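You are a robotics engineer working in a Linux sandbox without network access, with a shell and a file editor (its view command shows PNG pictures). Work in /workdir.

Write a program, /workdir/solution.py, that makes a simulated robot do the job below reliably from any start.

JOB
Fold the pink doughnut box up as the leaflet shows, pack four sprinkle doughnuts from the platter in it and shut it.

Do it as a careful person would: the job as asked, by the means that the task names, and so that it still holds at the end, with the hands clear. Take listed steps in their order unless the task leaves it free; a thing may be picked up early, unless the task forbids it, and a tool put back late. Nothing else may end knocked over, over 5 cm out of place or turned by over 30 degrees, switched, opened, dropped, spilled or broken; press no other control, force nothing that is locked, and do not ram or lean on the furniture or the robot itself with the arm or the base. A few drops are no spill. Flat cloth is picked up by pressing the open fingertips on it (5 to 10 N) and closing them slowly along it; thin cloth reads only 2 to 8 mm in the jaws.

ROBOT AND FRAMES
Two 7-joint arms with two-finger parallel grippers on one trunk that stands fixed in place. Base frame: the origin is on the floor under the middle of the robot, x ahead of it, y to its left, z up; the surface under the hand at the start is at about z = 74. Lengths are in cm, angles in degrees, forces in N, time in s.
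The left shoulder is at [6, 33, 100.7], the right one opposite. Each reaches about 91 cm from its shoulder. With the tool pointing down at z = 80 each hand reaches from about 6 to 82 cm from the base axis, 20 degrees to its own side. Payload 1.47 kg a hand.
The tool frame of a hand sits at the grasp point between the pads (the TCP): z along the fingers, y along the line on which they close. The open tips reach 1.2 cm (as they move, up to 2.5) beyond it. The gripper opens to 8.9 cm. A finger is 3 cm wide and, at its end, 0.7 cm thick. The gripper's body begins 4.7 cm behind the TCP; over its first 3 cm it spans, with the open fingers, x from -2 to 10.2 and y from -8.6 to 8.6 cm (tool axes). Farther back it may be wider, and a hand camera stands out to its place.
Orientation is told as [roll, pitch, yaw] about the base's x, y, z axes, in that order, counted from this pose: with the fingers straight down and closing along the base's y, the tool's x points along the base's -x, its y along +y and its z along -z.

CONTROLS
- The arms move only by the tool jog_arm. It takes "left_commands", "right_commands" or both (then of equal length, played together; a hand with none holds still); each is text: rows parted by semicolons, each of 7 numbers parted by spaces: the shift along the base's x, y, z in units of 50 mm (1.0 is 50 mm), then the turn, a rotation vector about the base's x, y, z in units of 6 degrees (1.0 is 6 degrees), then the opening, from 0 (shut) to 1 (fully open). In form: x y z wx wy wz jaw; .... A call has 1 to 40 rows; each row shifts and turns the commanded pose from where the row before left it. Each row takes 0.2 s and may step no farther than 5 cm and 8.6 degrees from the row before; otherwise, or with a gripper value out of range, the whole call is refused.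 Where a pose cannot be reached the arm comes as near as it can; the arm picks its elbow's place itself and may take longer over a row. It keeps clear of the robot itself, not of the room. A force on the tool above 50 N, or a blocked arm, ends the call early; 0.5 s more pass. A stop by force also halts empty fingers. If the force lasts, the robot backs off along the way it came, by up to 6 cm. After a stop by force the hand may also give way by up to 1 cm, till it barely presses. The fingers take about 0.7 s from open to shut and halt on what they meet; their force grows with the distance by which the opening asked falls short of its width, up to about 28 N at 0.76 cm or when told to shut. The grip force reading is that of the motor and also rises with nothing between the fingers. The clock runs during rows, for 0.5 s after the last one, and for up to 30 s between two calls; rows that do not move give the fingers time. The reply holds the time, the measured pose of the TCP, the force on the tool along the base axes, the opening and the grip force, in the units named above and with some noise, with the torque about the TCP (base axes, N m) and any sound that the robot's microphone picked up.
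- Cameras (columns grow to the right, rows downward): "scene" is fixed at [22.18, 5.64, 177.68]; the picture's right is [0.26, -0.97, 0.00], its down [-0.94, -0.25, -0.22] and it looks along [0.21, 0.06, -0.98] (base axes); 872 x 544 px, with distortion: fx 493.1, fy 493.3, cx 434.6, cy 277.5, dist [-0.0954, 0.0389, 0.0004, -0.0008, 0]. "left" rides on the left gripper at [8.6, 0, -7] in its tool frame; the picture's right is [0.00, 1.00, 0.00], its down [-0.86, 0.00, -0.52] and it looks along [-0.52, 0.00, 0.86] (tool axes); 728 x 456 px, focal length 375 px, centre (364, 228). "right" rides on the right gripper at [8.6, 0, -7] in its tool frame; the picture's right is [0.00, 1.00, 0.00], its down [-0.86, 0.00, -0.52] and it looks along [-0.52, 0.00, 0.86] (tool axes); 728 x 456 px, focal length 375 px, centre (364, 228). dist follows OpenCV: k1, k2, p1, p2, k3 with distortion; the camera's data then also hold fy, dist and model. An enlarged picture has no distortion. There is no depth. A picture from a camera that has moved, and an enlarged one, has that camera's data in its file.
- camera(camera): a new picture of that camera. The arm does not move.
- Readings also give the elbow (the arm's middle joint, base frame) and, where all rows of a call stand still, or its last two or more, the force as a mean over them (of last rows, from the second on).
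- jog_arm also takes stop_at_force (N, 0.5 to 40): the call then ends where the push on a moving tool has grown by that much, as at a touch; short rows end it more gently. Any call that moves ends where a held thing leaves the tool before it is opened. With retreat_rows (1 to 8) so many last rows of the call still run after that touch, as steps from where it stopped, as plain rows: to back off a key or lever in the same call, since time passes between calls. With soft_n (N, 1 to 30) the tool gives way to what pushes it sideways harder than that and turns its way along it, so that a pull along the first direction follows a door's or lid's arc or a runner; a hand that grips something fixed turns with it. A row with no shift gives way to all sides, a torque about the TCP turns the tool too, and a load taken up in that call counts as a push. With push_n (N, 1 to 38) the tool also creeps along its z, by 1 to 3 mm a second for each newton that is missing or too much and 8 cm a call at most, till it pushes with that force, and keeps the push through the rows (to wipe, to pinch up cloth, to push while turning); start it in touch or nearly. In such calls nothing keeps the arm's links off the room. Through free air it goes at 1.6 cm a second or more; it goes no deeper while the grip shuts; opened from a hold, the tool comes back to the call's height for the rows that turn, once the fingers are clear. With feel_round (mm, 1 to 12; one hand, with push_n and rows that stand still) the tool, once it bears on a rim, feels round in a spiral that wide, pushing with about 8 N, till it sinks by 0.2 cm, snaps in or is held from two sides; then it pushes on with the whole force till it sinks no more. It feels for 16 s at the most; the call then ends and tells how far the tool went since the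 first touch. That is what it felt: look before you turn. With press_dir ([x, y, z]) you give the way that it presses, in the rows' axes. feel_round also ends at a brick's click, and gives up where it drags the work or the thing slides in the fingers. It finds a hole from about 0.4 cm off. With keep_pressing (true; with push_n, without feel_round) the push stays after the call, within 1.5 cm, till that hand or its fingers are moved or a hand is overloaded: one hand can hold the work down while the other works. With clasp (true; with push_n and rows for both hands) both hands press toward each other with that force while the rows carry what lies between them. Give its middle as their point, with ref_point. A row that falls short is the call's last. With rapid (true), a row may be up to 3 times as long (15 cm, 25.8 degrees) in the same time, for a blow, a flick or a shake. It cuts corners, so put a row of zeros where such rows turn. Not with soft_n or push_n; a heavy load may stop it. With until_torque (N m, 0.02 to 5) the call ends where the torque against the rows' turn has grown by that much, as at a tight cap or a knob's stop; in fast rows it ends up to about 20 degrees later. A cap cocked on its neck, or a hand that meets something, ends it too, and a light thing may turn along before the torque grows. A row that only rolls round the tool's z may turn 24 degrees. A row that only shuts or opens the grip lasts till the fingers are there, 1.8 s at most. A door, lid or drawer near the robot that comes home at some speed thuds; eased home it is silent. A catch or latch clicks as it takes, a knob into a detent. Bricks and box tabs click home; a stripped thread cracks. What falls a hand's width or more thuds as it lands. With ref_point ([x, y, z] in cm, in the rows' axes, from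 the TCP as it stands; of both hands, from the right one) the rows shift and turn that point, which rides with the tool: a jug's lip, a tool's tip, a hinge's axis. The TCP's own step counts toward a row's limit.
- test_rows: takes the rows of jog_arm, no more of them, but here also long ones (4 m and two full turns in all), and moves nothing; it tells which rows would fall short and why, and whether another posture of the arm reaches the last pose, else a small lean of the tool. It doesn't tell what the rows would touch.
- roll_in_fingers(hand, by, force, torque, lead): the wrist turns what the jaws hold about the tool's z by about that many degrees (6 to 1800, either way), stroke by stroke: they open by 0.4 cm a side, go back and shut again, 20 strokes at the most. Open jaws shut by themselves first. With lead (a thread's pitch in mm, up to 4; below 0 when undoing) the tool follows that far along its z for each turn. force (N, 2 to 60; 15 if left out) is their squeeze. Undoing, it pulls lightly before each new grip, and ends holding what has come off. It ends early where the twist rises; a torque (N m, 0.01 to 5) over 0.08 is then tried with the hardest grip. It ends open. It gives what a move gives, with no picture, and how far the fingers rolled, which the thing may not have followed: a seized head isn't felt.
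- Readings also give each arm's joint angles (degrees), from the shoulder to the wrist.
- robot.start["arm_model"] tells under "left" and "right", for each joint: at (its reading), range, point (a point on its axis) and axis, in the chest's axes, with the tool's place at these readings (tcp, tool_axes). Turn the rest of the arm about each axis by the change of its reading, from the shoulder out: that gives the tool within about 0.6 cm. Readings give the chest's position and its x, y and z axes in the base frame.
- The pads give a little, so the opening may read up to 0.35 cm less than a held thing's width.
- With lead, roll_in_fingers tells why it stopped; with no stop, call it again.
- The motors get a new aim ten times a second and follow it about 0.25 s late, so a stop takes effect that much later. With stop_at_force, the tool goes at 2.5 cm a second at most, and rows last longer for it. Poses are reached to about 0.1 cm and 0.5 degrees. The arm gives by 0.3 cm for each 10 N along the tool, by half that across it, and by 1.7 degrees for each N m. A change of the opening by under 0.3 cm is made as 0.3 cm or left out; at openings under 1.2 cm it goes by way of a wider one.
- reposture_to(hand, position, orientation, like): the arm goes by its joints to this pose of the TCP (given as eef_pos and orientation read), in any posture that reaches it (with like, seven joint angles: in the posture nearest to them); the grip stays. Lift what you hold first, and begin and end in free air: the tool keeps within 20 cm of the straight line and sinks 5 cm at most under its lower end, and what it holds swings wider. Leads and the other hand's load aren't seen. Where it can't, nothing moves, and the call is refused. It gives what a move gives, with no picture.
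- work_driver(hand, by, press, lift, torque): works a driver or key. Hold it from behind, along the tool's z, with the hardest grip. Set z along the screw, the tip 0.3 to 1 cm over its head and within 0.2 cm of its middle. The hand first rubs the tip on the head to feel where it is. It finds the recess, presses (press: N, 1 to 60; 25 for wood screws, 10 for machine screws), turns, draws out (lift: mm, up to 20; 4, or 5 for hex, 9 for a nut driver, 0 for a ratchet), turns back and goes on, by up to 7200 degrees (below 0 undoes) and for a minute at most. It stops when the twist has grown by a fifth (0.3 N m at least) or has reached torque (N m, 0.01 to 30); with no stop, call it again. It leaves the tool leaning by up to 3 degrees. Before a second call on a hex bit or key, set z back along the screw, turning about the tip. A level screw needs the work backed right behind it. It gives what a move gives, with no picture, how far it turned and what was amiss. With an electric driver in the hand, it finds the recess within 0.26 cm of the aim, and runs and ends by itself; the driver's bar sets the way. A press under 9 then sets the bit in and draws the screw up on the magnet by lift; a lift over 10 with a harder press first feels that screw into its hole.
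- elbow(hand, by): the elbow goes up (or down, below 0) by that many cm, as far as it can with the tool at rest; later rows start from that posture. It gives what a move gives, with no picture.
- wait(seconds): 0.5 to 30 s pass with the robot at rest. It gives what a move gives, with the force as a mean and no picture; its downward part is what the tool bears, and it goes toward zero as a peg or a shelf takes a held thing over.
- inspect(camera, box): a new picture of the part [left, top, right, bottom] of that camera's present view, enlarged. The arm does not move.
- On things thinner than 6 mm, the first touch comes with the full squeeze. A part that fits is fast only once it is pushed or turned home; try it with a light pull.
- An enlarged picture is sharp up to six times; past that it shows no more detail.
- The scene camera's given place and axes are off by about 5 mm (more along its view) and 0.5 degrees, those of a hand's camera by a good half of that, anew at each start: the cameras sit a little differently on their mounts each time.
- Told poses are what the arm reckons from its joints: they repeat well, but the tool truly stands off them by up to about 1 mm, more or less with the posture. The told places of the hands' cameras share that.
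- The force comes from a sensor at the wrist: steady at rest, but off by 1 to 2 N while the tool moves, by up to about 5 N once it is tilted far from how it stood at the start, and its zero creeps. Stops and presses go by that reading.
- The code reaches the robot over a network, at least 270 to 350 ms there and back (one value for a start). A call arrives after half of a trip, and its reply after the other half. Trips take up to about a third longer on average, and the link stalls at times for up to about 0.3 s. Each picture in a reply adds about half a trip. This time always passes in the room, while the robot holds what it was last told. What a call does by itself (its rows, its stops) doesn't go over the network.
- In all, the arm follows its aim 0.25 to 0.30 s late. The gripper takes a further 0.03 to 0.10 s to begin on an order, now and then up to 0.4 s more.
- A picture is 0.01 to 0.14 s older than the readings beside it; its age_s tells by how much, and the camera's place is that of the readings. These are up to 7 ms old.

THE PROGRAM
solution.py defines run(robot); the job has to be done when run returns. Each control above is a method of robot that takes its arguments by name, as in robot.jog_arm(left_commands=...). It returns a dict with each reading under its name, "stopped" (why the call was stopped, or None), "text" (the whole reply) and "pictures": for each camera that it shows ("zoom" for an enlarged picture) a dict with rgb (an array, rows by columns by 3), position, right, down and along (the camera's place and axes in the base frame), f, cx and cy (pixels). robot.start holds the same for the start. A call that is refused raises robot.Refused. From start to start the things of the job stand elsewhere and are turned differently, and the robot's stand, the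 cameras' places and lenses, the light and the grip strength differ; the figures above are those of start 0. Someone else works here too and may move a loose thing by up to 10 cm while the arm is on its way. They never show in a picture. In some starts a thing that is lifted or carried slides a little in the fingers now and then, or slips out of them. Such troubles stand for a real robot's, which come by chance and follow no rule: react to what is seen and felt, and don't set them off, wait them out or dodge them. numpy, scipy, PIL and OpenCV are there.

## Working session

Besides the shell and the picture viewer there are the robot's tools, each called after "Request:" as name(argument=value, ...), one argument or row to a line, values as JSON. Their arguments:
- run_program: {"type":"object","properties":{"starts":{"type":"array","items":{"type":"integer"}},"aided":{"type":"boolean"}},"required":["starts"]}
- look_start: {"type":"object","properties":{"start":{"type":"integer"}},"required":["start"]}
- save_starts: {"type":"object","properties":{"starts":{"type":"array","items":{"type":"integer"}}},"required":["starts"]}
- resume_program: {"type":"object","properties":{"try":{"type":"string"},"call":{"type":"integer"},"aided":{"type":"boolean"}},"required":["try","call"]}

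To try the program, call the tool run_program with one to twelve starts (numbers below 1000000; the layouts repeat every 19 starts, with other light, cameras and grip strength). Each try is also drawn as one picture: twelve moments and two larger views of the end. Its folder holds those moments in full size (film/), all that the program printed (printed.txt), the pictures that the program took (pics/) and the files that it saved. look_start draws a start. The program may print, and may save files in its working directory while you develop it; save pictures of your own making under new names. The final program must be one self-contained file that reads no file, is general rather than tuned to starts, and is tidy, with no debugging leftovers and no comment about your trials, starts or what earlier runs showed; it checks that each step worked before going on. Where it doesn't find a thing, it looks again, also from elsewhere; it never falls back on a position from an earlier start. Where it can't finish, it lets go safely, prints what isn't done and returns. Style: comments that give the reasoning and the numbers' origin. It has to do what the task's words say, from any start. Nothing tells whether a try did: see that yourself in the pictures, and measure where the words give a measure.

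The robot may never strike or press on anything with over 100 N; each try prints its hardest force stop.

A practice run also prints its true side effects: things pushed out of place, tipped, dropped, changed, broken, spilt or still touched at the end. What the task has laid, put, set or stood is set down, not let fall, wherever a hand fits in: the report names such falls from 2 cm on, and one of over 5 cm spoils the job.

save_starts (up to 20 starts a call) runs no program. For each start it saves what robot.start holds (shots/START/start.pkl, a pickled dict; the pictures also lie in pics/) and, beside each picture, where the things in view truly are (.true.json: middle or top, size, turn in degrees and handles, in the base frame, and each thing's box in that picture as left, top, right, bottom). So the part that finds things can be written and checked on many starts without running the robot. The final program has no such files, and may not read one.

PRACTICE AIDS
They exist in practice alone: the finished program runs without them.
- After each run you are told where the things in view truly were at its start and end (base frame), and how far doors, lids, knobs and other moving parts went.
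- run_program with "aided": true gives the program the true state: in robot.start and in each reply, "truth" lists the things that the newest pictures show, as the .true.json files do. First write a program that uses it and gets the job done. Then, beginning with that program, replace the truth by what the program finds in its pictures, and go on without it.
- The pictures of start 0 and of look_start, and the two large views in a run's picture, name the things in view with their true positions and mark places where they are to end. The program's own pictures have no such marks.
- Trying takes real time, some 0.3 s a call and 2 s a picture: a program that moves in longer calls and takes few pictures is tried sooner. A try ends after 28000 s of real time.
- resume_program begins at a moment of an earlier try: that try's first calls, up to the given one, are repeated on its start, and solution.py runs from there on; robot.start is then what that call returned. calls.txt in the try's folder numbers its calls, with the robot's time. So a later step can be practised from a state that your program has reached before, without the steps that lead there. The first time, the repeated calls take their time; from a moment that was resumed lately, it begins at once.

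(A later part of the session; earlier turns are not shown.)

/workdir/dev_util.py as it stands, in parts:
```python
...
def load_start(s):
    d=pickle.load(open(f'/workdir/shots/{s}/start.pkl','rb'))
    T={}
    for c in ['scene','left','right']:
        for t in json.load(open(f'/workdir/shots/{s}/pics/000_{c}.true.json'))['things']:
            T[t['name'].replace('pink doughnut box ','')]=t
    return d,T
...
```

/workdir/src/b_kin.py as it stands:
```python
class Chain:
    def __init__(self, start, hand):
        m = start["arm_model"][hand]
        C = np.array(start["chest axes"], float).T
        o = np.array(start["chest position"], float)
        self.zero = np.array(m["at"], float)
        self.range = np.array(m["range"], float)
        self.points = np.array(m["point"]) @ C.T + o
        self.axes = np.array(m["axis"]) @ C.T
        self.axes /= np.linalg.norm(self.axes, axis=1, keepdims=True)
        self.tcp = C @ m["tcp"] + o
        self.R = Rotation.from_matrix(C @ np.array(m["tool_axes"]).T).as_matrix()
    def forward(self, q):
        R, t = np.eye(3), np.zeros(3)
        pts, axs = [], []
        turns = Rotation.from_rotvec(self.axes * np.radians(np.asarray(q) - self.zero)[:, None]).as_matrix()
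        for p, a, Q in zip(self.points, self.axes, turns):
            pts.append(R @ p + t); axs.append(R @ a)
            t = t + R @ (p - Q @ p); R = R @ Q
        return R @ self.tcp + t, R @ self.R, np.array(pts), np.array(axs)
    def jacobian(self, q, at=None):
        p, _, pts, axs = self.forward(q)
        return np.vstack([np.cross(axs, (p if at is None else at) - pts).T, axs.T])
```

```bash
cd /workdir && cat exp/common.py && for f in e8 e10 e11 e14 e15; do echo "#### $f"; cat exp/$f.py; done
```

```text
def tip_len(w): return 2.44-5.427+np.sqrt(5.5**2-(w/2-0.893)**2)
SHORT={'left side':'LS','right side':'RS','left front ear':'LFE','right front ear':'RFE','left back ear':'LBE','right back ear':'RBE','front wall':'FW','wall top':'WT','inner wall':'IW','back wall':'BW','lid':'LID','left lid wing':'LW','right lid wing':'RW','lid flap':'TUCK'}
class Dev:
    def __init__(s,robot):
        s.robot=robot; s.A=Arms(robot); s.C={h:Chain(arm_start(robot),h) for h in HANDS} ; s.T={}; s.seen={}; s.upd(robot.start); s.frame()
    def upd(s,r):
        s.now={}
        for t in r.get('truth',[]):
            n=t['name'].replace('pink doughnut box ',''); s.T[n]=t; s.now[n]=t
    def frame(s):
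        b=s.T['pink doughnut box']; s.c=np.array([b['centre'][0],b['centre'][1],74.0]); s.B=rot('z',b['yaw'])
    def W(s,p): return s.c+s.B@np.asarray(p,float)
    def pose(s,p,R,off=(0,0,2.44)):
        Rw=s.B@R
        return (s.W(p)-Rw@np.asarray(off,float),Rw)
    def show(s,tag,h=None,r=None,skip=()):
        r=r or s.A.last; s.upd(r)
        out=tag
        if h: out+=' %s tcp%s F%s w%.2f'%(h[0],((r[h+'_eef_pos']-s.c)@s.B).round(2),(s.A.force(h)@s.B).round(1),r[h+'_gripper_width'])
        b=s.now.get('pink doughnut box')
        if b: out+=' box%s y%.0f t%.0f'%(((b['centre']-s.c)@s.B).round(1),b['yaw'],b['tilt'])
        out+=' '+' '.join('%s%.0f'%(SHORT.get(n,n),t['now']) for n,t in s.now.items() if 'now' in t and abs(t['now'])>=0.5 and abs(t['now']-s.seen.get(n,0))>=0.5)
        for n,t in s.now.items():
            if 'now' in t and abs(t['now']-s.seen.get(n,0))>=0.5:
                if abs(t['now'])<0.5: out+=' %s0'%SHORT.get(n,n)
                s.seen[n]=t['now']
        extra=[l for l in r['text'].split('\n') if not any(l.startswith(k) for k in ('clock','left_','right_','chest','left joints allow','right joints allow'))]
        print(out,' | '.join(extra)[:200])
    def joints(s):
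        print(s.A.last['left_joint angles'],s.A.last['right_joint angles'])
def tool(psi,lu=0,lv=0): return rot('x',-lv)@rot('y',lu)@rot('z',psi)@DOWN
Z=np.array([0,0,1.0]); TIP=np.array([0,0,2.44]); DW=[(None,)]
def mv(D,h,way,**kw): return D.A.go(**{h:way},**kw)
def tipat(D,h,off): p,R=D.A.measured(h); return ((p+R@np.asarray(off)-D.c)@D.B).round(2)

KJ=np.array([900,1200,1000,800,500,800,300])*100.0
def give(D,h,off):
    # 3x3 in the box frame: cm of command beyond the tip per N that it exerts
    p,R=D.A.measured(h); J=D.C[h].jacobian(D.A.last[h+'_joint angles'],p+R@np.asarray(off))[:3]
    return D.B.T@((J/KJ)@J.T+0.023*np.eye(3))@D.B
def corner(R,d):
    # tool offset of the shut tip's lowest corner on the face that looks along d
    y=np.sign(R[:,1]@d)*0.62; x=-1.4*np.sign(R[2,0]) if abs(R[2,0])>0.05 else 0
    return np.array([x,y,2.44])
def lowest(R):
    d=R[2]; return np.array([-1.35*np.sign(d[0])*min(1,abs(d[0])/0.05),-0.62*np.sign(d[1])*min(1,abs(d[1])/0.05),2.44])
def hover(D,h,uv,R,z=1.2,high=9):
    off=lowest(R); mv(D,h,[D.pose([*uv,high],R,off)+(0,),D.pose([*uv,z],R,off)])
def press(D,h,uv,R,force=32,want=(0,0),z=0.31):
    off=lowest(R); C=give(D,h,off); P=np.array([*uv,z])
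    mv(D,h,[D.pose(P,R,off),D.pose(P+C@np.array([*want,-force]),R,off)]+DW*2,step=0.6); D.show('press',h)
class Fold:
    def __init__(s,D,h,H,e,L,R,back=-15):
        s.D,s.h,s.L,s.R,s.back=D,h,L,R,back; s.H=np.array([*H,0.155]); s.e=np.array([*e,0.0]); s.off=corner(R,-s.e)
    def touch(s,gap=0.8):
        D,h=s.D,s.h; S=s.H+s.e*(s.L+gap); S[2]=0
        mv(D,h,[D.pose(S+9*Z,s.R,s.off)+(0,),D.pose(S+0.6*Z,s.R,s.off)])
        mv(D,h,[D.pose(S-0.5*Z,s.R,s.off)],step=0.2,stop_at_force=2)
        s.z=(D.A.aim[h][0]+D.A.aim[h][1]@s.off)[2]-74; s.C=give(D,h,s.off)
    def at(s,a,r,P=0,N=0):
        c,n=np.cos(np.radians(a)),np.sin(np.radians(a)); d=c*s.e+n*Z; m=c*Z-n*s.e
        Q=rot(np.cross(s.e,Z),s.back*np.clip((a-100)/50,0,1))@s.R
        return s.D.pose(s.H+r*d-0.155*m+s.z*Z*max(c,0)+s.C@(N*m-P*d),Q,s.off)
    def lift(s,top,P=15,M=24,slide=0.7):
        L=s.L; way=[s.at(0,L),s.at(0,L,P)]+DW*2
        for a in list(np.arange(10,top,10))+[top]:
            k=np.clip((a-40)/40,0,1); way.append(s.at(a,L-slide*k,P*(1-k),M/L*min(1,a/20)))
        return way
    def load(s,P):
        D,h=s.D,s.h
        mv(D,h,[s.at(0,s.L+0.5),s.at(0,s.L,P*0.6)]+DW*3)
        for i in range(3):
            f=D.A.force(h)@D.B; t=tipat(D,h,s.off)
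            print('load',f.round(1),t, 'edge %.2f'%((t-s.H)@s.e))
            if f@s.e>2.5: s.H=s.H+s.e*((t-s.H)@s.e-s.L); return True
            s.H=s.H-0.3*s.e; mv(D,h,[s.at(0,s.L,P*0.6)]+DW*3)
    def angle(s):
        t=tipat(s.D,s.h,s.off)-s.H; x,z=t@s.e,t[2]; r=np.hypot(x,z)
        return '%.1f r%.2f'%(np.degrees(np.arctan2(z,x)+np.arcsin(0.155/r)),r)

def arm_start(robot):
    if 'arm_model' in robot.start: return robot.start
    import pickle; return pickle.load(open('/workdir/shots/3/start.pkl','rb'))
# finger points (tool frame): pads and backing bars
FINGER=np.array([[x*a,y*b,z] for a in(-1,1) for b in(-1,1) for x,y,z in ((1.5,.62,2.2),(1.5,.62,-1.0),(.8,1.27,1.5),(.8,1.27,-1.0))])
def ear_way(D,su,sv,R,angles,r=4.2,z=1.3):
    way=[]; P=(FINGER-TIP)@R.T
    for a in angles:
        c,s=np.cos(np.radians(a)),np.sin(np.radians(a))
        d=np.array([-su*s,sv*c,0]); m=np.array([-su*c,-sv*s,0])
        way.append(D.pose(np.array([7.65*su,7.82*sv,z])+r*d-(0.155+(P@m).max())*m,R))
    return way
def up(D,*hs,dz=10):
    D.A.go(**{h:[(D.A.measured(h)[0]+0.2*Z,),(D.A.measured(h)[0]+dz*Z,)] for h in hs})
#### e8
def run(robot):
    D=Dev(robot); A=D.A
    for s,hh,wh,RH in ((1,'right','left',tool(-90,-22,-12)),(-1,'left','right',tool(180,8,15))):
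        D.upd(A.last); D.frame()
        pw={'left':90,'right':-90}[wh]
        F=Fold(D,wh,(7.65*s,0),(s,0),5.12,tool(pw,0,20*s))
        mv(D,wh,[D.pose([13*s,5*s,14],F.R)+(0,)])
        mv(D,hh,[D.pose([-4*s,-5*s,14],RH)+(0,)])
        hover(D,hh,(-4*s,0),RH)
        F.touch()
        press(D,hh,(-4*s,0),RH,32,(3*s,0))
        mv(D,wh,F.lift(140)+DW*2); D.show('lift %s'%(F.angle(),),wh); D.show('holder',hh)
        D.joints()
        for a in (150,160,165,170):
            mv(D,wh,[F.at(120,4.4),F.at(a-10,4.4,0,5),F.at(a,4.4,0,5.5)]+DW*2); D.show('a%d %s'%(a,F.angle()),wh)
            mv(D,wh,[F.at(130,4.4),F.at(105,4.4),F.at(70,4.4)]+DW); D.show('off')
            if D.T['left side' if s<0 else 'right side']['now']>87: break
        A.go(**{hh:[(A.measured(hh)[0]+0.2*Z,),(A.measured(hh)[0]+12*Z,)],wh:[(A.aim[wh][0]+10*Z,)]}); D.show('up')
    robot.camera(camera='right')
#### e10
def run(robot):
    D=Dev(robot); A=D.A
    for sv,hh,wh,RH,hv in ((1,'right','left',tool(-90,0,-20),-13),(-1,'left','right',tool(90,0,20),18)):
        D.upd(A.last); D.frame()
        RW=tool(90*sv,0,5*sv)
        A.go(**{wh:[D.pose([0,14*sv,12],RW)],hh:[D.pose([0,hv,12],RH)]})
        hover(D,hh,(0,hv),RH); press(D,hh,(0,hv),RH,20)
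        for su in (-1,1):
            w=ear_way(D,su,sv,RW,[-55])[0]
            mv(D,wh,[(w[0]+7*Z,w[1]),w]+ear_way(D,su,sv,RW,range(-40,100,15))); D.show('e95')
            for top in ((110,130,150) if su<0 else (150,)):
                mv(D,wh,ear_way(D,su,sv,RW,list(range(80,top,15))+[top])+DW*2); D.show('e%d'%top,wh)
                mv(D,wh,ear_way(D,su,sv,RW,list(range(top,45,-15)))); D.show('off')
            up(D,wh,dz=8)
        up(D,hh)
    robot.camera(camera='right')
#### e11
def run(robot):
    D=Dev(robot); A=D.A
    RH=tool(270,0,15)
    F=Fold(D,'right',(-4.2,-8.15),(0,-1),11.0,tool(-180,-10,0),back=0)
    A.go(left=[D.pose([0,8,14],RH)],right=[D.pose([0,-19,14],F.R)])
    hover(D,'left',(0,4),RH); F.touch(); print('z',F.z); press(D,'left',(0,4),RH,28)
    L=F.L
    F.load(10); mv(D,'right',[F.at(0,L,8)]+[F.at(a,L,8,1) for a in (1,2,4,6)]+[F.at(6,L+0.8),F.at(0,L+0.8),F.at(0,L),F.at(0,L,10)]+DW*2); D.show('P','right'); way=[]
    for a in (1,2,3.5,5,7,9,11,13,15,17,19,21,24,27,30,33,36): way.append(F.at(a,L-0.1*min(1,a/18),10,1.5*min(1,a/18)))
    mv(D,'right',way); D.show('lift '+F.angle(),'right')
    if D.T['front wall']['now']<10: return
    mv(D,'right',[F.at(a,L-0.1-0.7*k,10*(1-k),2) for a,k in ((48,.25),(60,.5),(72,.75),(84,1),(95,1))]); D.show('up '+F.angle(),'right')
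    def over(a,r=4.4):
        c,s=np.cos(np.radians(a)),np.sin(np.radians(a))
        H=np.array([-2,-8.15,5.265])+0.66*np.array([0,np.sin(np.radians(min(a,180)/2)),np.cos(np.radians(min(a,180)/2))])
        d=np.array([0,s,c]); m=np.array([0,c,-s]); R=tool(-180,-10,-15*np.clip(min(a/40,(150-a)/50),0,1))
        P=(FINGER[[0,2,4,6,8,10,12,14]]-TIP)@R.T
        P=P[P@d+r<5.3]
        return D.pose(H+r*d-(0.155+(P@m).max())*m+0.25*m,R)
    for a in (30,60,90,110,130,150,165,180):
        mv(D,'right',[over(a-20),over(a-10),over(a)]+DW); D.show('o%d'%a,'right')
    robot.camera(camera='right'); robot.camera(camera='scene')
#### e14
def run(robot):
    D=Dev(robot); A=D.A
    R=tool(-180)
    def st(vo,w,z): return D.pose([0,vo+w/2,z],R,(0,0,tip_len(w)))+(w/8.88,)
    mv(D,'right',[st(-12.3,4.5,9)]+DW*3); D.show('over','right')
    for a in ((-12.3,4.5,3.3),(-10,4.5,3.3),(-8.3,4.5,3.3),(-8.3,4.0,2.2),(-8.3,3.0,1.5),(-8.3,2.0,1.3),(-8.3,1.2,1.3),(-8.2,0.7,1.3),(-8.2,0.7,0.9),(-8.2,0.7,0.5)):
        mv(D,'right',[st(*a)]+DW*2,step=1.0); D.show('%s g%.0f'%(a,A.last['right_finger_force']),'right')
    mv(D,'right',[st(-8.8,2.4,0.8)]+DW*3); D.show('open','right')
    mv(D,'right',[st(-8.8,2.4,9)]); D.show('up','right')
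    robot.camera(camera='right')
#### e15
def run(robot):
    D=Dev(robot); A=D.A
    RP=tool(180,15,35); off=lowest(RP); up(D,'left',dz=9); mv(D,'left',[D.pose([5,14,11],RP,off)])
    R=tool(0,-15,0); U=-3.5
    def st(vo,w,z): return D.pose([U,vo+w/2,z+0.35],R,(0,0,tip_len(w)))+(w/8.88,)
    mv(D,'right',[st(-12.3,4.5,12),st(-12.3,4.5,9)]+DW*3); D.show('over','right')
    way=[st(*a) for a in ((-12.3,4.5,3.3),(-10,4.5,3.3),(-8.5,4.5,3.3),(-8.4,4.0,2.2),(-8.4,3.0,1.5),(-8.4,2.0,1.2),(-8.4,1.15,1.2))]+DW*2
    for i in range(3):
        if not mv(D,'right',way,step=1.0): break
        D.show('stop','right'); way=way[3:]
    D.show('pinch','right'); D.joints()
    mv(D,'left',[D.pose([5,0,9],RP,off),D.pose([4.5,-7.7,8],RP,off),D.pose([4.5,-7.7,6.3],RP,off)]); D.show('over','left')
    C=give(D,'left',off)
    for f in (5,10,15,20,26,32,38):
        mv(D,'left',[D.pose(np.array([4.5,-7.7,5.55])+C@[0,0,-f],RP,off)]+DW*2,step=0.5); D.show('f%d %s'%(f,tipat(D,'left',off)),'left')
        if 'click' in A.last['text']: break
    mv(D,'left',[D.pose([4.5,-7.7,8],RP,off),D.pose([5,0,11],RP,off)]); D.show('off','right')
    mv(D,'right',[st(-11,5.5,1.2)]+DW*3); D.show('open','right')
    mv(D,'right',[st(-11,5.5,9)]); D.show('up','right')
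    robot.camera(camera='right')
```

View /workdir/v/leaf.png

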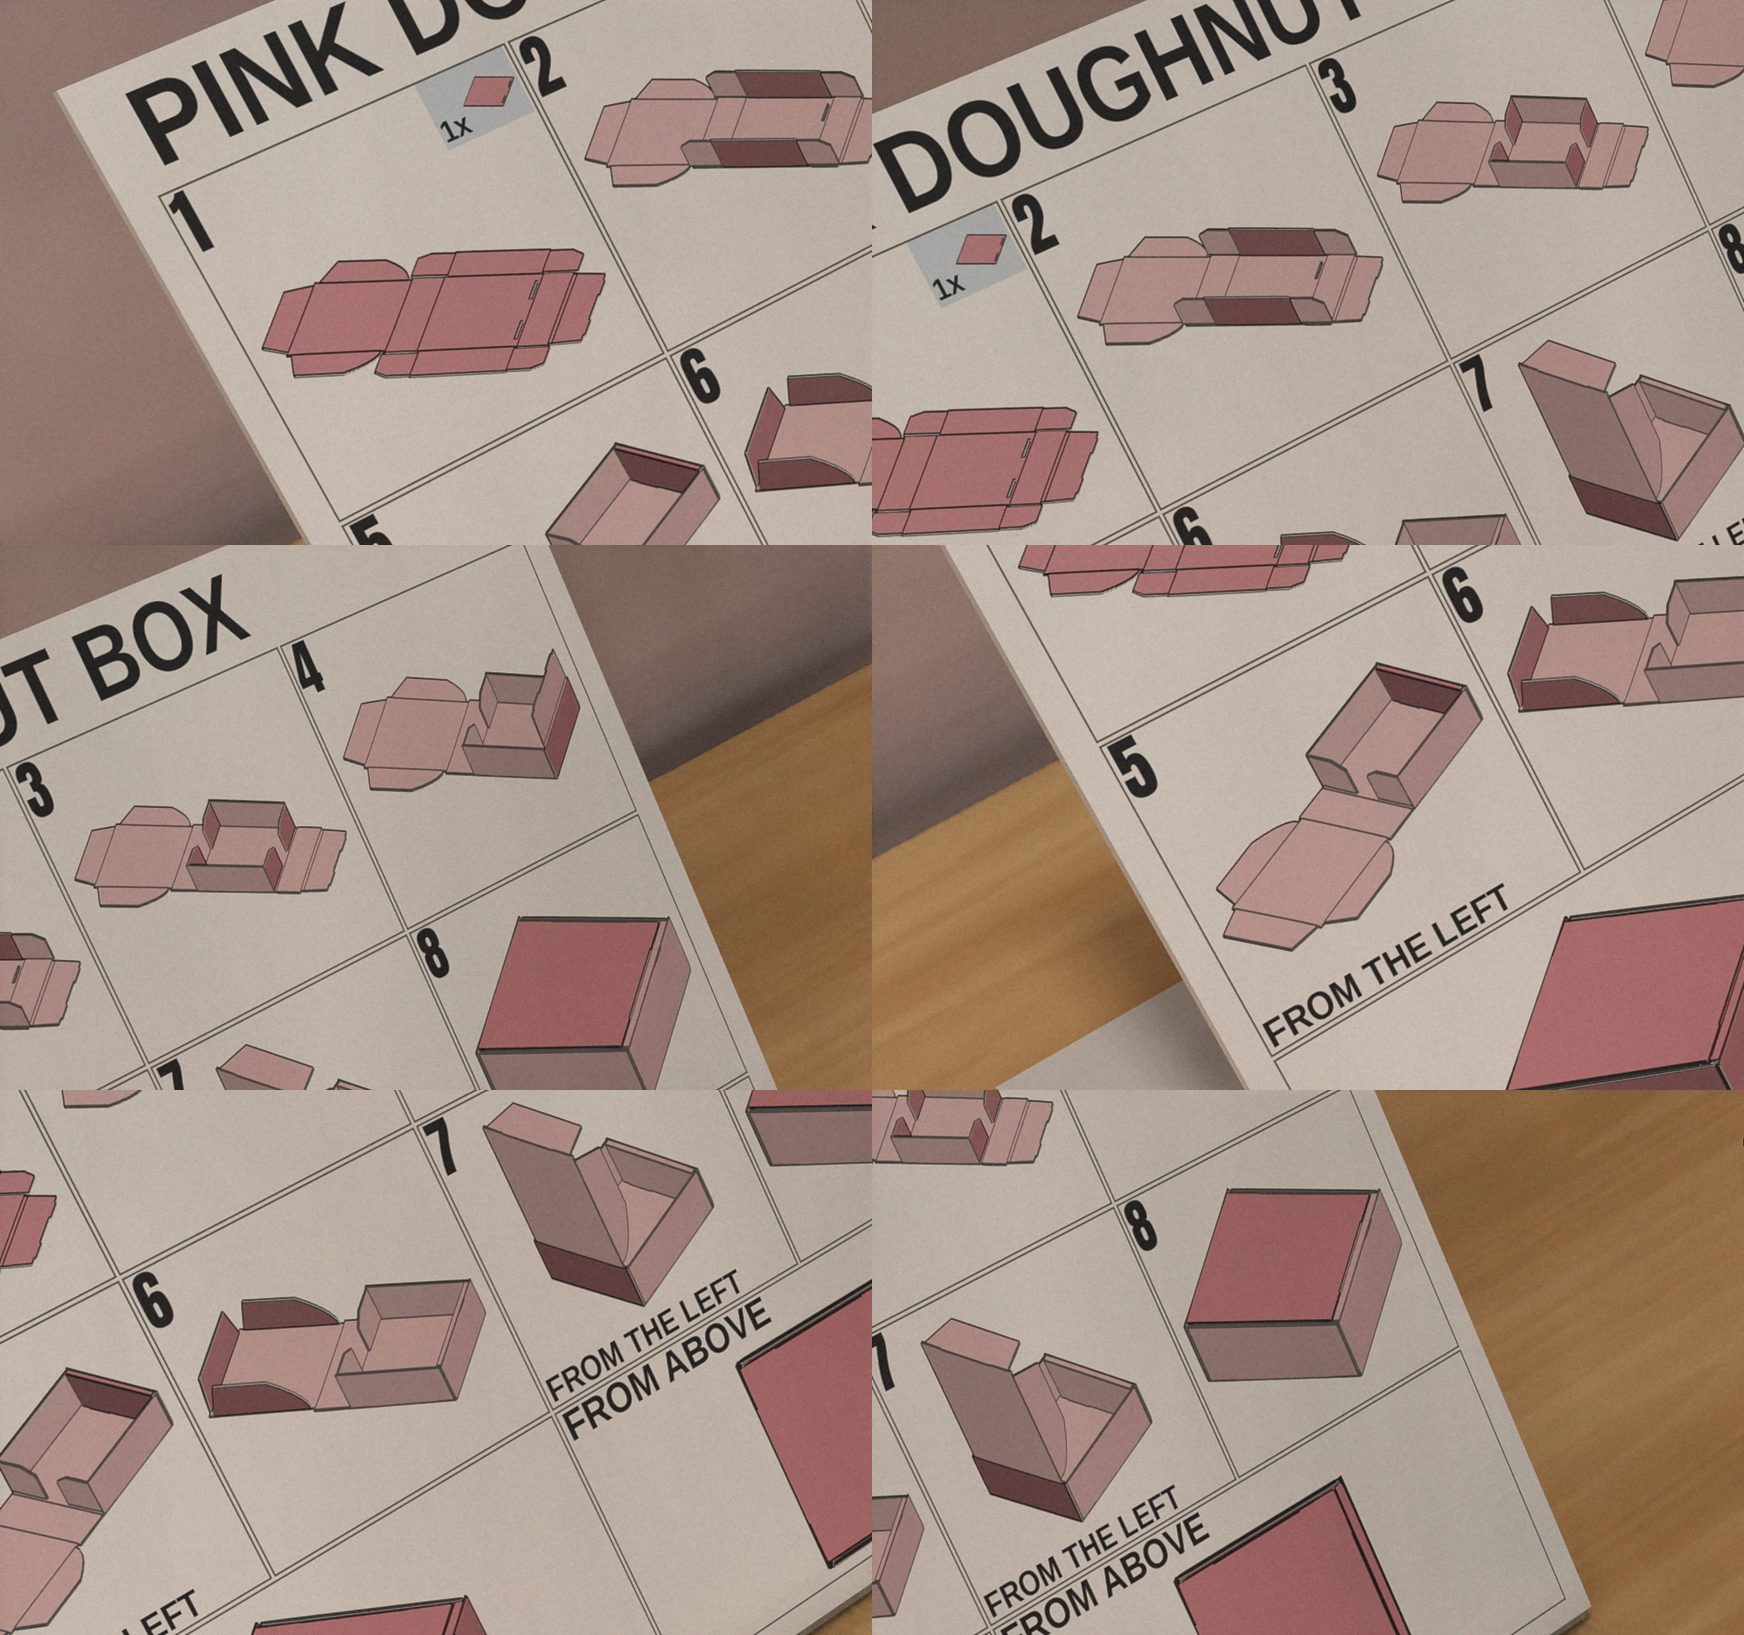

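```bash
cd /workdir && for r in 028 029 030 031 032 033; do echo "## $r"; cat runs/${r}_start3/printed.txt | cut -c1-260; done; ls runs/030_start3 runs/030_start3/*; tail -5 runs/028_start3/calls.txt | cut -c1-200
```

```text
## 028
z 0.028528710534445167
press l tcp[-0.01  3.36  2.99] F[ 0.3 -0.8 26.6] w0.00 box[0.  0.  0.1] y9 t0 LBE79 RBE78 LS84 RS84 LFE78 RFE78 
load [-0.1 -4.9 -0.1] [ -4.28 -19.07   0.03] edge 10.92
P r tcp[ -3.3  -19.6    2.68] F[ -1.  -10.2   0.7] w0.00 box[0.  0.1 0.1] y9 t0 IW1 WT1 
lift 37.0 r10.52 r tcp[ -3.33 -17.17   9.01] F[ 0.9 -3.4  1. ] w0.00 box[-0.1  0.1  0.1] y9 t0 IW12 WT14 FW24 
up 95.5 r10.23 r tcp[-3.31 -7.85 13.  ] F[-0.1 -0.9 -0.1] w0.00 box[-0.1  0.1  0.1] y9 t0 IW7 WT8 LS82 RS81 LFE89 FW88 RFE89 
o30 r tcp[-2.38 -6.69 12.3 ] F[ 0.3 -2.5  0.3] w0.00 box[-0.1  0.1  0.1] y9 t0 IW12 WT15 LFE98 FW92 RFE98 
o60 r tcp[-2.4  -4.68 10.52] F[ 1.  -1.1  1.8] w0.00 box[-0.1  0.1  0.1] y9 t0 IW13 WT44 LFE105 FW92 RFE104 
o90 r tcp[-2.4  -3.98  8.35] F[-0.3 -3.1  5.6] w0.00 box[-0.1  0.1  0.1] y9 t0 IW46 LFE100 FW92 RS82 RFE101 
o110 r tcp[-2.29 -3.83  7.37] F[-0.4 -2.8 10.9] w0.00 box[-0.1  0.1  0.1] y9 t0 IW78 WT28 LFE97 RFE97 
o130 r tcp[-2.44 -3.97  5.85] F[0.3 1.1 7.7] w0.00 box[-0.1  0.1  0.1] y9 t0 IW91 WT36 LFE92 FW90 LS84 RS84 RFE92 
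o150 r tcp[-2.43 -4.27  5.15] F[-3.2  0.5 13.5] w0.00 box[-0.1  0.1  0.1] y9 t0 IW101 WT40 LFE89 FW88 LS85 RFE89 RS85 
o165 r tcp[-2.44 -4.68  4.53] F[ 0.5  6.5 10.8] w0.00 box[-0.1  0.1  0.1] y9 t0 IW107 WT46 LS86 RS86 
o180 r tcp[-2.45 -5.37  3.96] F[1.5 8.4 7.5] w0.00 box[-0.1  0.1  0.1] y9 t0 IW113 WT56 FW90 LS87 RS87 
## 029
start r tcp[-2.37 -5.5   3.95] F[1.5 8.4 7.5] w0.00 box[0.  0.  0.1] y9 t0 IW113 LFE90 WT56 FW90 LBE79 RBE78 RFE90 LS87 RS87 
-0.5 -0.4 r tcp[-2.41 -5.75  3.77] F[-0.7 11.7 11.7] w0.00 box[0.  0.  0.1] y9 t0 IW116 WT57 LS88 RS88 
-0.8 -0.4 r tcp[-2.41 -5.76  3.77] F[ 0.8 15.2 10.4] w0.00 box[0.  0.  0.1] y9 t0  
-1.0 -0.7 r tcp[-2.42 -5.87  3.77] F[-0.8 15.7 15.4] w0.00 box[-0.  -0.1  0.1] y9 t0 IW115 WT60 
-1.0 -1.0 r tcp[-2.42 -5.87  3.72] F[-1.9 14.6 20. ] w0.00 box[-0.  -0.1  0.1] y9 t0 IW110 WT65 
-1.0 -1.3 r tcp[-2.39 -5.87  3.64] F[-3.5 13.4 23.9] w0.00 box[-0.  -0.1  0.1] y9 t0 IW104 WT70 LS88 RS88 
back r tcp[-2.41 -5.56  3.27] F[-0.8  3.5  8.8] w0.00 box[-0.  -0.1  0.1] y9 t0 IW99 FW89 WT71 
back r tcp[-2.42 -4.91  2.93] F[-0.9 -1.2  5.5] w0.00 box[-0.  -0.1  0.1] y9 t0 FW89 WT64 
off r tcp[-2.37 -3.45 13.27] F[-0.1  0.2 -0.2] w0.00 box[ 0.1 -0.   0.1] y9 t0 IW67 LFE86 WT38 RFE86 FW52 
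## 030
over r tcp[  0.05 -10.03  11.37] F[ 0.3  0.2 -0.1] w4.45 box[0.  0.  0.1] y9 t0 IW67 LBE79 WT38 RBE77 LS88 RS88 FW51 RFE86 LFE86 
(-12.3, 4.5, 3.3) g2 r tcp[ 0.23 -9.98  6.06] F[ 0.9 -0.2  5.9] w4.72 box[0.  0.  0.1] y9 t0 IW80 WT44 FW45 RFE87 LFE87 LS90 RS90 
(-10, 4.5, 3.3) g2 r tcp[ 0.24 -7.79  5.93] F[ 1.1 -2.2  5.2] w4.68 box[0.  0.  0.1] y9 t0 WT42 FW74 RFE89 LFE89 
(-8.3, 4.5, 3.3) g1 r tcp[ 0.05 -6.2   5.67] F[ 0.  -1.7  1.6] w3.60 box[-0.1  0.3  0.1] y9 t0 WT48 IW85 FW90 RFE90 LFE90 stopped in row 3 (right hand): the held thing left the tool; the commanded pose is now the measured one
(-8.3, 4.0, 2.2) g0 r tcp[ 0.05 -6.28  4.59] F[ 0.4 -0.3  0.6] w3.83 box[-0.1  0.3  0.1] y9 t0 IW90 WT51 FW87 RS90 
(-8.3, 3.0, 1.5) g1 r tcp[ 0.05 -6.67  4.  ] F[0.2 1.  1.1] w3.00 box[-0.   0.4  0.1] y9 t0 IW99 FW88 WT55 
(-8.3, 2.0, 1.3) g0 r tcp[-0.02 -7.27  3.76] F[-0.4  1.4  0.2] w2.04 box[-0.1  0.2  0.1] y9 t0 IW109 FW89 WT58 
(-8.3, 1.2, 1.3) g1 r tcp[-0.01 -7.59  3.71] F[-0.1  1.1 -0.1] w1.08 box[0.  0.2 0.1] y9 t0 IW118 FW90 WT60 
(-8.2, 0.7, 1.3) g8 r tcp[-0.03 -7.78  3.69] F[0.  2.1 0. ] w0.92 box[0.  0.1 0.1] y9 t0 IW119 WT60 
(-8.2, 0.7, 0.9) g8 r tcp[-0.02 -7.78  3.69] F[-3.9 -0.7  7.6] w0.92 box[0.  0.1 0.1] y9 t0  
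(-8.2, 0.7, 0.5) g9 r tcp[ 0.09 -7.79  3.55] F[-5.  -1.8 10.6] w0.92 box[0.  0.1 0.1] y9 t0 IW119 WT61 
open r tcp[ 0.02 -7.55  3.23] F[ 0.2  1.8 -0.8] w2.41 box[ 0.1 -0.3  0.1] y9 t0 IW106 FW89 WT57 
up r tcp[ 0.   -7.6  11.46] F[ 0.1 -0.2  0. ] w2.37 box[ 0.  -0.4  0.1] y9 t0 IW70 WT38 RS89 FW52 LFE87 RFE86 
## 031
start r tcp[-0.04 -7.77  3.71] F[-0.1  1.1 -0.1] w1.08 box[0.  0.  0.1] y9 t0 IW118 FW90 WT60 LBE79 RBE77 RS90 LS90 
over l tcp[-6.66  0.42 13.15] F[-0.8 -0.1  1.4] w0.00 box[-0.  -0.1  0.2] y9 t0  left hand out of reach, approached as far as the arm can: row 18 (row 18: the arm would meet the other arm; short by 0.4 cm and 7.0 degrees)
f5 [-6.97  0.19  9.31] l tcp[-6.81  0.6  12.13] F[-0.9 -0.2  1.2] w0.00 box[-0.  -0.1  0.2] y9 t0  
f10 [-7.08  0.24  9.  ] l tcp[-6.92  0.65 11.82] F[-0.8  0.   1.2] w0.00 box[-0.  -0.1  0.2] y9 t0  
f15 [-7.26  0.35  8.7 ] l tcp[-7.11  0.76 11.52] F[-0.7 -0.3  1.1] w0.00 box[-0.  -0.1  0.2] y9 t0  
f20 [-7.43  0.52  8.38] l tcp[-7.27  0.93 11.2 ] F[-1.  -0.   1.3] w0.00 box[-0.  -0.1  0.2] y9 t0  
f26 [-7.59  0.66  8.02] l tcp[-7.43  1.08 10.84] F[-0.9 -0.6  1.1] w0.00 box[-0.  -0.1  0.2] y9 t0  
f32 [-7.74  0.8   7.67] l tcp[-7.58  1.21 10.49] F[-1.  -0.1  1.4] w0.00 box[-0.  -0.1  0.2] y9 t0  
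f38 [-7.93  0.92  7.25] l tcp[-7.77  1.33 10.07] F[-0.7 -0.1  1.3] w0.00 box[-0.  -0.1  0.2] y9 t0  
off r tcp[-0.02 -7.79  3.71] F[ 0.3 -0.4 -0.2] w1.08 box[-0.  -0.1  0.2] y9 t0  
open r tcp[ 0.01 -7.9   3.83] F[-0.2  0.   0.1] w2.44 box[-0.  -0.7  0.2] y9 t0 IW104 FW88 WT56 
up r tcp[ 1.000e-02 -7.900e+00  1.155e+01] F[-0.1 -0.1 -0.8] w2.44 box[ 0.  -1.2  6.1] y9 t12 IW102 WT55 BW1 LID1 
## 032
over r tcp[-3.1  -5.87 13.71] F[ 0.  -1.1 -0.6] w4.45 box[0.  0.  0.1] y9 t0 LBE79 RBE77 LS88 RS88 IW67 WT38 FW51 right hand out of reach, approached as far as the arm can: row 9 (row 9: the arm would meet the other arm; short by 0.2 cm and 6.0 degrees)
pinch r tcp[-3.06 -5.84 13.61] F[ 0.1 -1.2  0.9] w4.45 box[0.  0.  0.1] y9 t0  right hand out of reach, approached as far as the arm can: row 1 (row 1: the arm would meet the other arm; short by 0.8 cm and 0.0 degrees)
[18.0, 7.9, 1.2, 148.0, 39.8, 19.8, 81.0] [85.7, 20.1, -35.9, 114.4, 5.8, 40.4, -24.6]
over l tcp[ 3.16 -6.56  7.93] F[-2.7  3.3 12.8] w0.00 box[-0.3  0.1  0.3] y9 t1 IW77 WT43 FW49 BW-2 LID-0 
f5 [ 3.89 -7.61  5.22] l tcp[ 3.2  -6.58  7.79] F[-6.1  4.8 30.6] w0.00 box[-0.2  0.   0.4] y9 t2 IW82 WT39 FW49 RS89 LS89 
f10 [ 3.94 -7.63  5.08] l tcp[ 3.23 -6.6   7.65] F[-5.2  4.4 33.2] w0.00 box[-0.2  0.   0.5] y9 t2 IW83 WT40 RS91 LS91 BW-2 LID-1 
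f15 [ 3.96 -7.63  5.07] l tcp[ 3.24 -6.59  7.63] F[-5.   4.1 37.1] w0.00 box[-0.2  0.   0.4] y9 t2  
f20 [ 3.97 -7.61  5.06] l tcp[ 3.24 -6.56  7.61] F[-5.8  3.8 41.5] w0.00 box[-0.2  0.   0.3] y9 t1 FW49 BW-1 
f26 [ 3.98 -7.63  5.05] l tcp[ 3.25 -6.58  7.6 ] F[-6.2  4.6 46.3] w0.00 box[-0.2  0.   0.3] y9 t1 LID-0 
f32 [ 4.22 -7.62  5.22] l tcp[ 3.47 -6.54  7.76] F[0.1 2.  6.1] w0.00 box[0.  0.1 0.4] y9 t1 FW48 stops so far: 1, the hardest at 53 N | stopped in row 3 (left hand): the force on the tool passed its limit at 53 N (the readings are from after the stop); the co
f38 [ 4.27 -7.52  5.05] l tcp[ 3.55 -6.44  7.6 ] F[-2.3  3.2 31.5] w0.00 box[0.1 0.1 0.2] y9 t0  BW0 LID0 stops so far: 1, the hardest at 53 N
off r tcp[-2.99 -5.79 13.55] F[0.1 0.1 0.1] w4.45 box[-0.2  0.3  0.2] y9 t0 IW67 WT38 RS89 stops so far: 1, the hardest at 53 N
open r tcp[-2.93 -6.19 13.24] F[0.2 0.3 0.1] w5.43 box[-0.2  0.3  0.2] y9 t0  stops so far: 1, the hardest at 53 N
up r tcp[-2.96 -6.24 21.04] F[ 0.   0.  -0.4] w5.43 box[-0.2  0.3  0.2] y9 t0  stops so far: 1, the hardest at 53 N
## 033
over r tcp[ -4.22 -10.17  11.64] F[ 0.1  0.3 -0.2] w4.45 box[-0.5  0.2  0.2] y9 t0 IW67 WT38 FW51 RBE77 LS88 LBE79 RS88 
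pinch r tcp[-4.26 -7.91  4.13] F[-0.1 -1.   2.8] w1.20 box[-0.4  5.   0.2] y7 t0 IW93 WT48 BW-0 LS90 RS89 FW0 
[3.5, 8.4, -18.1, 128.4, 35.8, 69.3, -31.3] [70.4, 24.5, -19.4, 124.4, -6.8, 21.9, -129.9]
over l tcp[ 3.11 -6.48  7.55] F[0.3 0.4 0.1] w0.00 box[-0.4  5.   0.2] y7 t0  
f5 [ 3.66 -7.36  3.84] l tcp[ 2.98 -6.36  6.43] F[0.3 0.6 0.2] w0.00 box[-0.4  5.   0.2] y7 t0  
f10 [ 3.52 -7.29  3.53] l tcp[ 2.84 -6.3   6.12] F[0.4 0.5 0.3] w0.00 box[-0.4  5.   0.2] y7 t0  
f15 [ 3.47 -7.18  3.23] l tcp[ 2.8  -6.19  5.82] F[0.4 0.3 0.1] w0.00 box[-0.4  5.   0.2] y7 t0  
f20 [ 3.28 -7.09  2.97] l tcp[ 2.6  -6.1   5.56] F[0.5 0.4 0.3] w0.00 box[-0.4  5.   0.2] y7 t0  
f26 [ 3.11 -6.97  2.66] l tcp[ 2.43 -5.98  5.25] F[0.7 0.2 0.2] w0.00 box[-0.4  5.   0.2] y7 t0 IW94 WT49 
f32 [ 3.   -6.91  2.23] l tcp[ 2.32 -5.92  4.82] F[0.5 0.4 0.8] w0.00 box[-0.4  5.1  0.2] y7 t0 IW97 WT51 
f38 [ 2.84 -6.79  1.96] l tcp[ 2.16 -5.8   4.55] F[ 0.2 -0.4  1.9] w0.00 box[-0.4  5.2  0.2] y7 t0 IW99 WT53 RS91 
off r tcp[-4.25 -7.85  4.13] F[-0.3 -1.2  2.8] w1.16 box[-0.4  5.2  0.2] y7 t0 IW96 WT52 RS89 
open r tcp[-4.11 -8.24  3.91] F[ 0.8 -0.4  3.4] w5.56 box[-0.5  7.6  0.2] y8 t0 WT50 IW95 
up r tcp[-4.22 -8.38 11.49] F[ 0.1 -0.   0. ] w5.53 box[-0.6  7.9  0.2] y8 t0 IW67 WT38 FW13 LS90 
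runs/030_start3/calls.txt
runs/030_start3/film.png
runs/030_start3/printed.txt
runs/030_start3/solution.py

runs/030_start3:
calls.txt
film
film.png
pics
printed.txt
solution.py

runs/030_start3/film:
00_185s.png
01_185s.png
02_195s.png
03_195s.png
04_195s.png
05_206s.png
06_206s.png
07_217s.png
08_217s.png
09_217s.png
10_222s.png
11_222s.png

runs/030_start3/pics:
138_right.json
138_right.png
79 182.8 s jog_arm
80 184.5 s jog_arm
81 186.2 s jog_arm
82 186.6 s camera
83 187.3 s camera
```

```bash
cd /workdir && cat mk.sh dev_util.py; python3 -c "
from dev_util import *
d,T=load_start(3)
import json
print(type(T))
for t in (T if isinstance(T,list) else T.values()): print(json.dumps(t)[:700])
"
```

```text
#!/bin/bash
cat src/a_base.py src/b_kin.py "$@" > solution.py
import numpy as np, cv2, json, pickle
from PIL import Image
def load_start(s):
    d=pickle.load(open(f'/workdir/shots/{s}/start.pkl','rb'))
    T={}
    for c in ['scene','left','right']:
        for t in json.load(open(f'/workdir/shots/{s}/pics/000_{c}.true.json'))['things']:
            T[t['name'].replace('pink doughnut box ','')]=t
    return d,T
def load_pic(path):
    p=json.load(open(path[:-4]+'.json'))
    p={k:(np.array(v) if isinstance(v,list) else v) for k,v in p.items()}
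    p['rgb']=np.array(Image.open(path).convert('RGB'))
    return p
def project(p,P):
    d=np.asarray(P,float)-p['position']
    z=d@p['along']; x=d@p['right']/z; y=d@p['down']/z
    if p.get('dist') is not None:
        k1,k2,p1,p2,k3=p['dist']; r2=x*x+y*y
        g=1+k1*r2+k2*r2*r2+k3*r2**3
        x,y=x*g+2*p1*x*y+p2*(r2+2*x*x), y*g+p1*(r2+2*y*y)+2*p2*x*y
    u=p['cx']+p['f']*x; v=p['cy']+p.get('fy',p['f'])*y
    u=np.where(z>0,u,-1e4)
    return np.stack([u,v],-1)
def rectify(p,z=74.2,x=(10,100),y=(-60,70),res=4):
    X,Y=np.meshgrid(np.arange(x[1],x[0],-1/res),np.arange(y[1],y[0],-1/res),indexing='ij')
    uv=project(p,np.stack([X,Y,np.full_like(X,z)],-1)).astype(np.float32)
    return cv2.remap(p['rgb'],uv[...,0],uv[...,1],cv2.INTER_LINEAR)
<class 'dict'>
{"name": "pink doughnut box", "centre": [44.5, 15.9, 74.1], "size": [15.3, 16.3, 0.3], "yaw": 9.0, "tilt": 0, "foot_top_z": [74.0, 74.3], "box": [617, 44, 728, 211]}
{"name": "sprinkle doughnut", "centre": [47.1, -13.1, 75.7], "size": [4.8, 4.8, 2.3], "yaw": -151.0, "tilt": 0, "foot_top_z": [74.6, 76.9], "box": [389, 134, 444, 187]}
{"name": "pink doughnut box inside", "top": [44.5, 16.1, 74.3], "size": [12.6, 12.6], "yaw": 9.0}
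{"name": "pink doughnut box front wall", "centre": [46.2, 5.3, 74.1], "moves": "turns", "axis": [-0.99, -0.16, 0.0], "pivot": [45.8, 7.9, 74.1], "now": -0.0, "shut_open": [90.0, 0.0], "box": [566, 55, 650, 218]}
{"name": "pink doughnut box wall top", "centre": [46.7, 2.5, 74.1], "moves": "turns", "axis": [-0.99, -0.16, 0.0], "pivot": [46.6, 2.8, 74.1], "now": -0.0, "shut_open": [90.0, 0.0], "box": [562, 69, 588, 215]}
{"name": "pink doughnut box left side", "centre": [34.5, 14.3, 74.1], "moves": "turns", "axis": [-0.16, 0.99, 0.0], "pivot": [37.0, 14.7, 74.1], "now": -0.0, "shut_open": [90.0, 0.0], "box": [653, 0, 728, 56]}
{"name": "pink doughnut box right side", "centre": [54.6, 17.5, 74.1], "moves": "turns", "axis": [0.16, -0.99, 0.0], "pivot": [52.1, 17.1, 74.1], "now": -0.0, "shut_open": [90.0, 0.0], "box": [610, 196, 728, 249]}
{"name": "pink doughnut box left front ear", "centre": [36.1, 3.7, 74.1], "handles": [[37.5, 1.6, 74.1]], "moves": "turns", "axis": [-0.99, -0.16, 0.0], "pivot": [35.6, 6.6, 74.1], "now": -0.0, "shut_open": [90.0, 0.0], "box": [581, 0, 667, 63]}
{"name": "pink doughnut box right front ear", "centre": [56.3, 6.9, 74.1], "handles": [[56.2, 4.6, 74.1]], "moves": "turns", "axis": [-0.99, -0.16, 0.0], "pivot": [55.9, 9.8, 74.1], "now": -0.0, "shut_open": [90.0, 0.0], "box": [558, 212, 620, 252]}
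{"name": "pink doughnut box inner wall", "centre": [47.1, -0.3, 74.1], "handles": [[47.4, -2.0, 74.1]], "moves": "turns", "axis": [-0.99, -0.16, 0.0], "pivot": [46.7, 2.2, 74.1], "now": 0.0, "shut_open": [90.0, 0.0], "box": [512, 70, 580, 219]}
{"name": "platter", "centre": [45.5, -18.4, 74.9], "size": [19.2, 19.2, 1.8], "yaw": -151.0, "tilt": 0, "foot_top_z": [74.0, 75.8], "box": [213, 0, 492, 257]}
{"name": "pink doughnut box back wall", "centre": [42.9, 26.5, 74.1], "moves": "turns", "axis": [0.99, 0.16, 0.0], "pivot": [43.3, 24.0, 74.1], "now": -0.0, "shut_open": [90.0, 0.0]}
{"name": "pink doughnut box left back ear", "centre": [32.8, 24.9, 74.1], "handles": [[33.5, 27.2, 74.1]], "moves": "turns", "axis": [0.99, 0.16, 0.0], "pivot": [33.2, 22.1, 74.1], "now": 0.0, "shut_open": [90.0, 0.0]}
```

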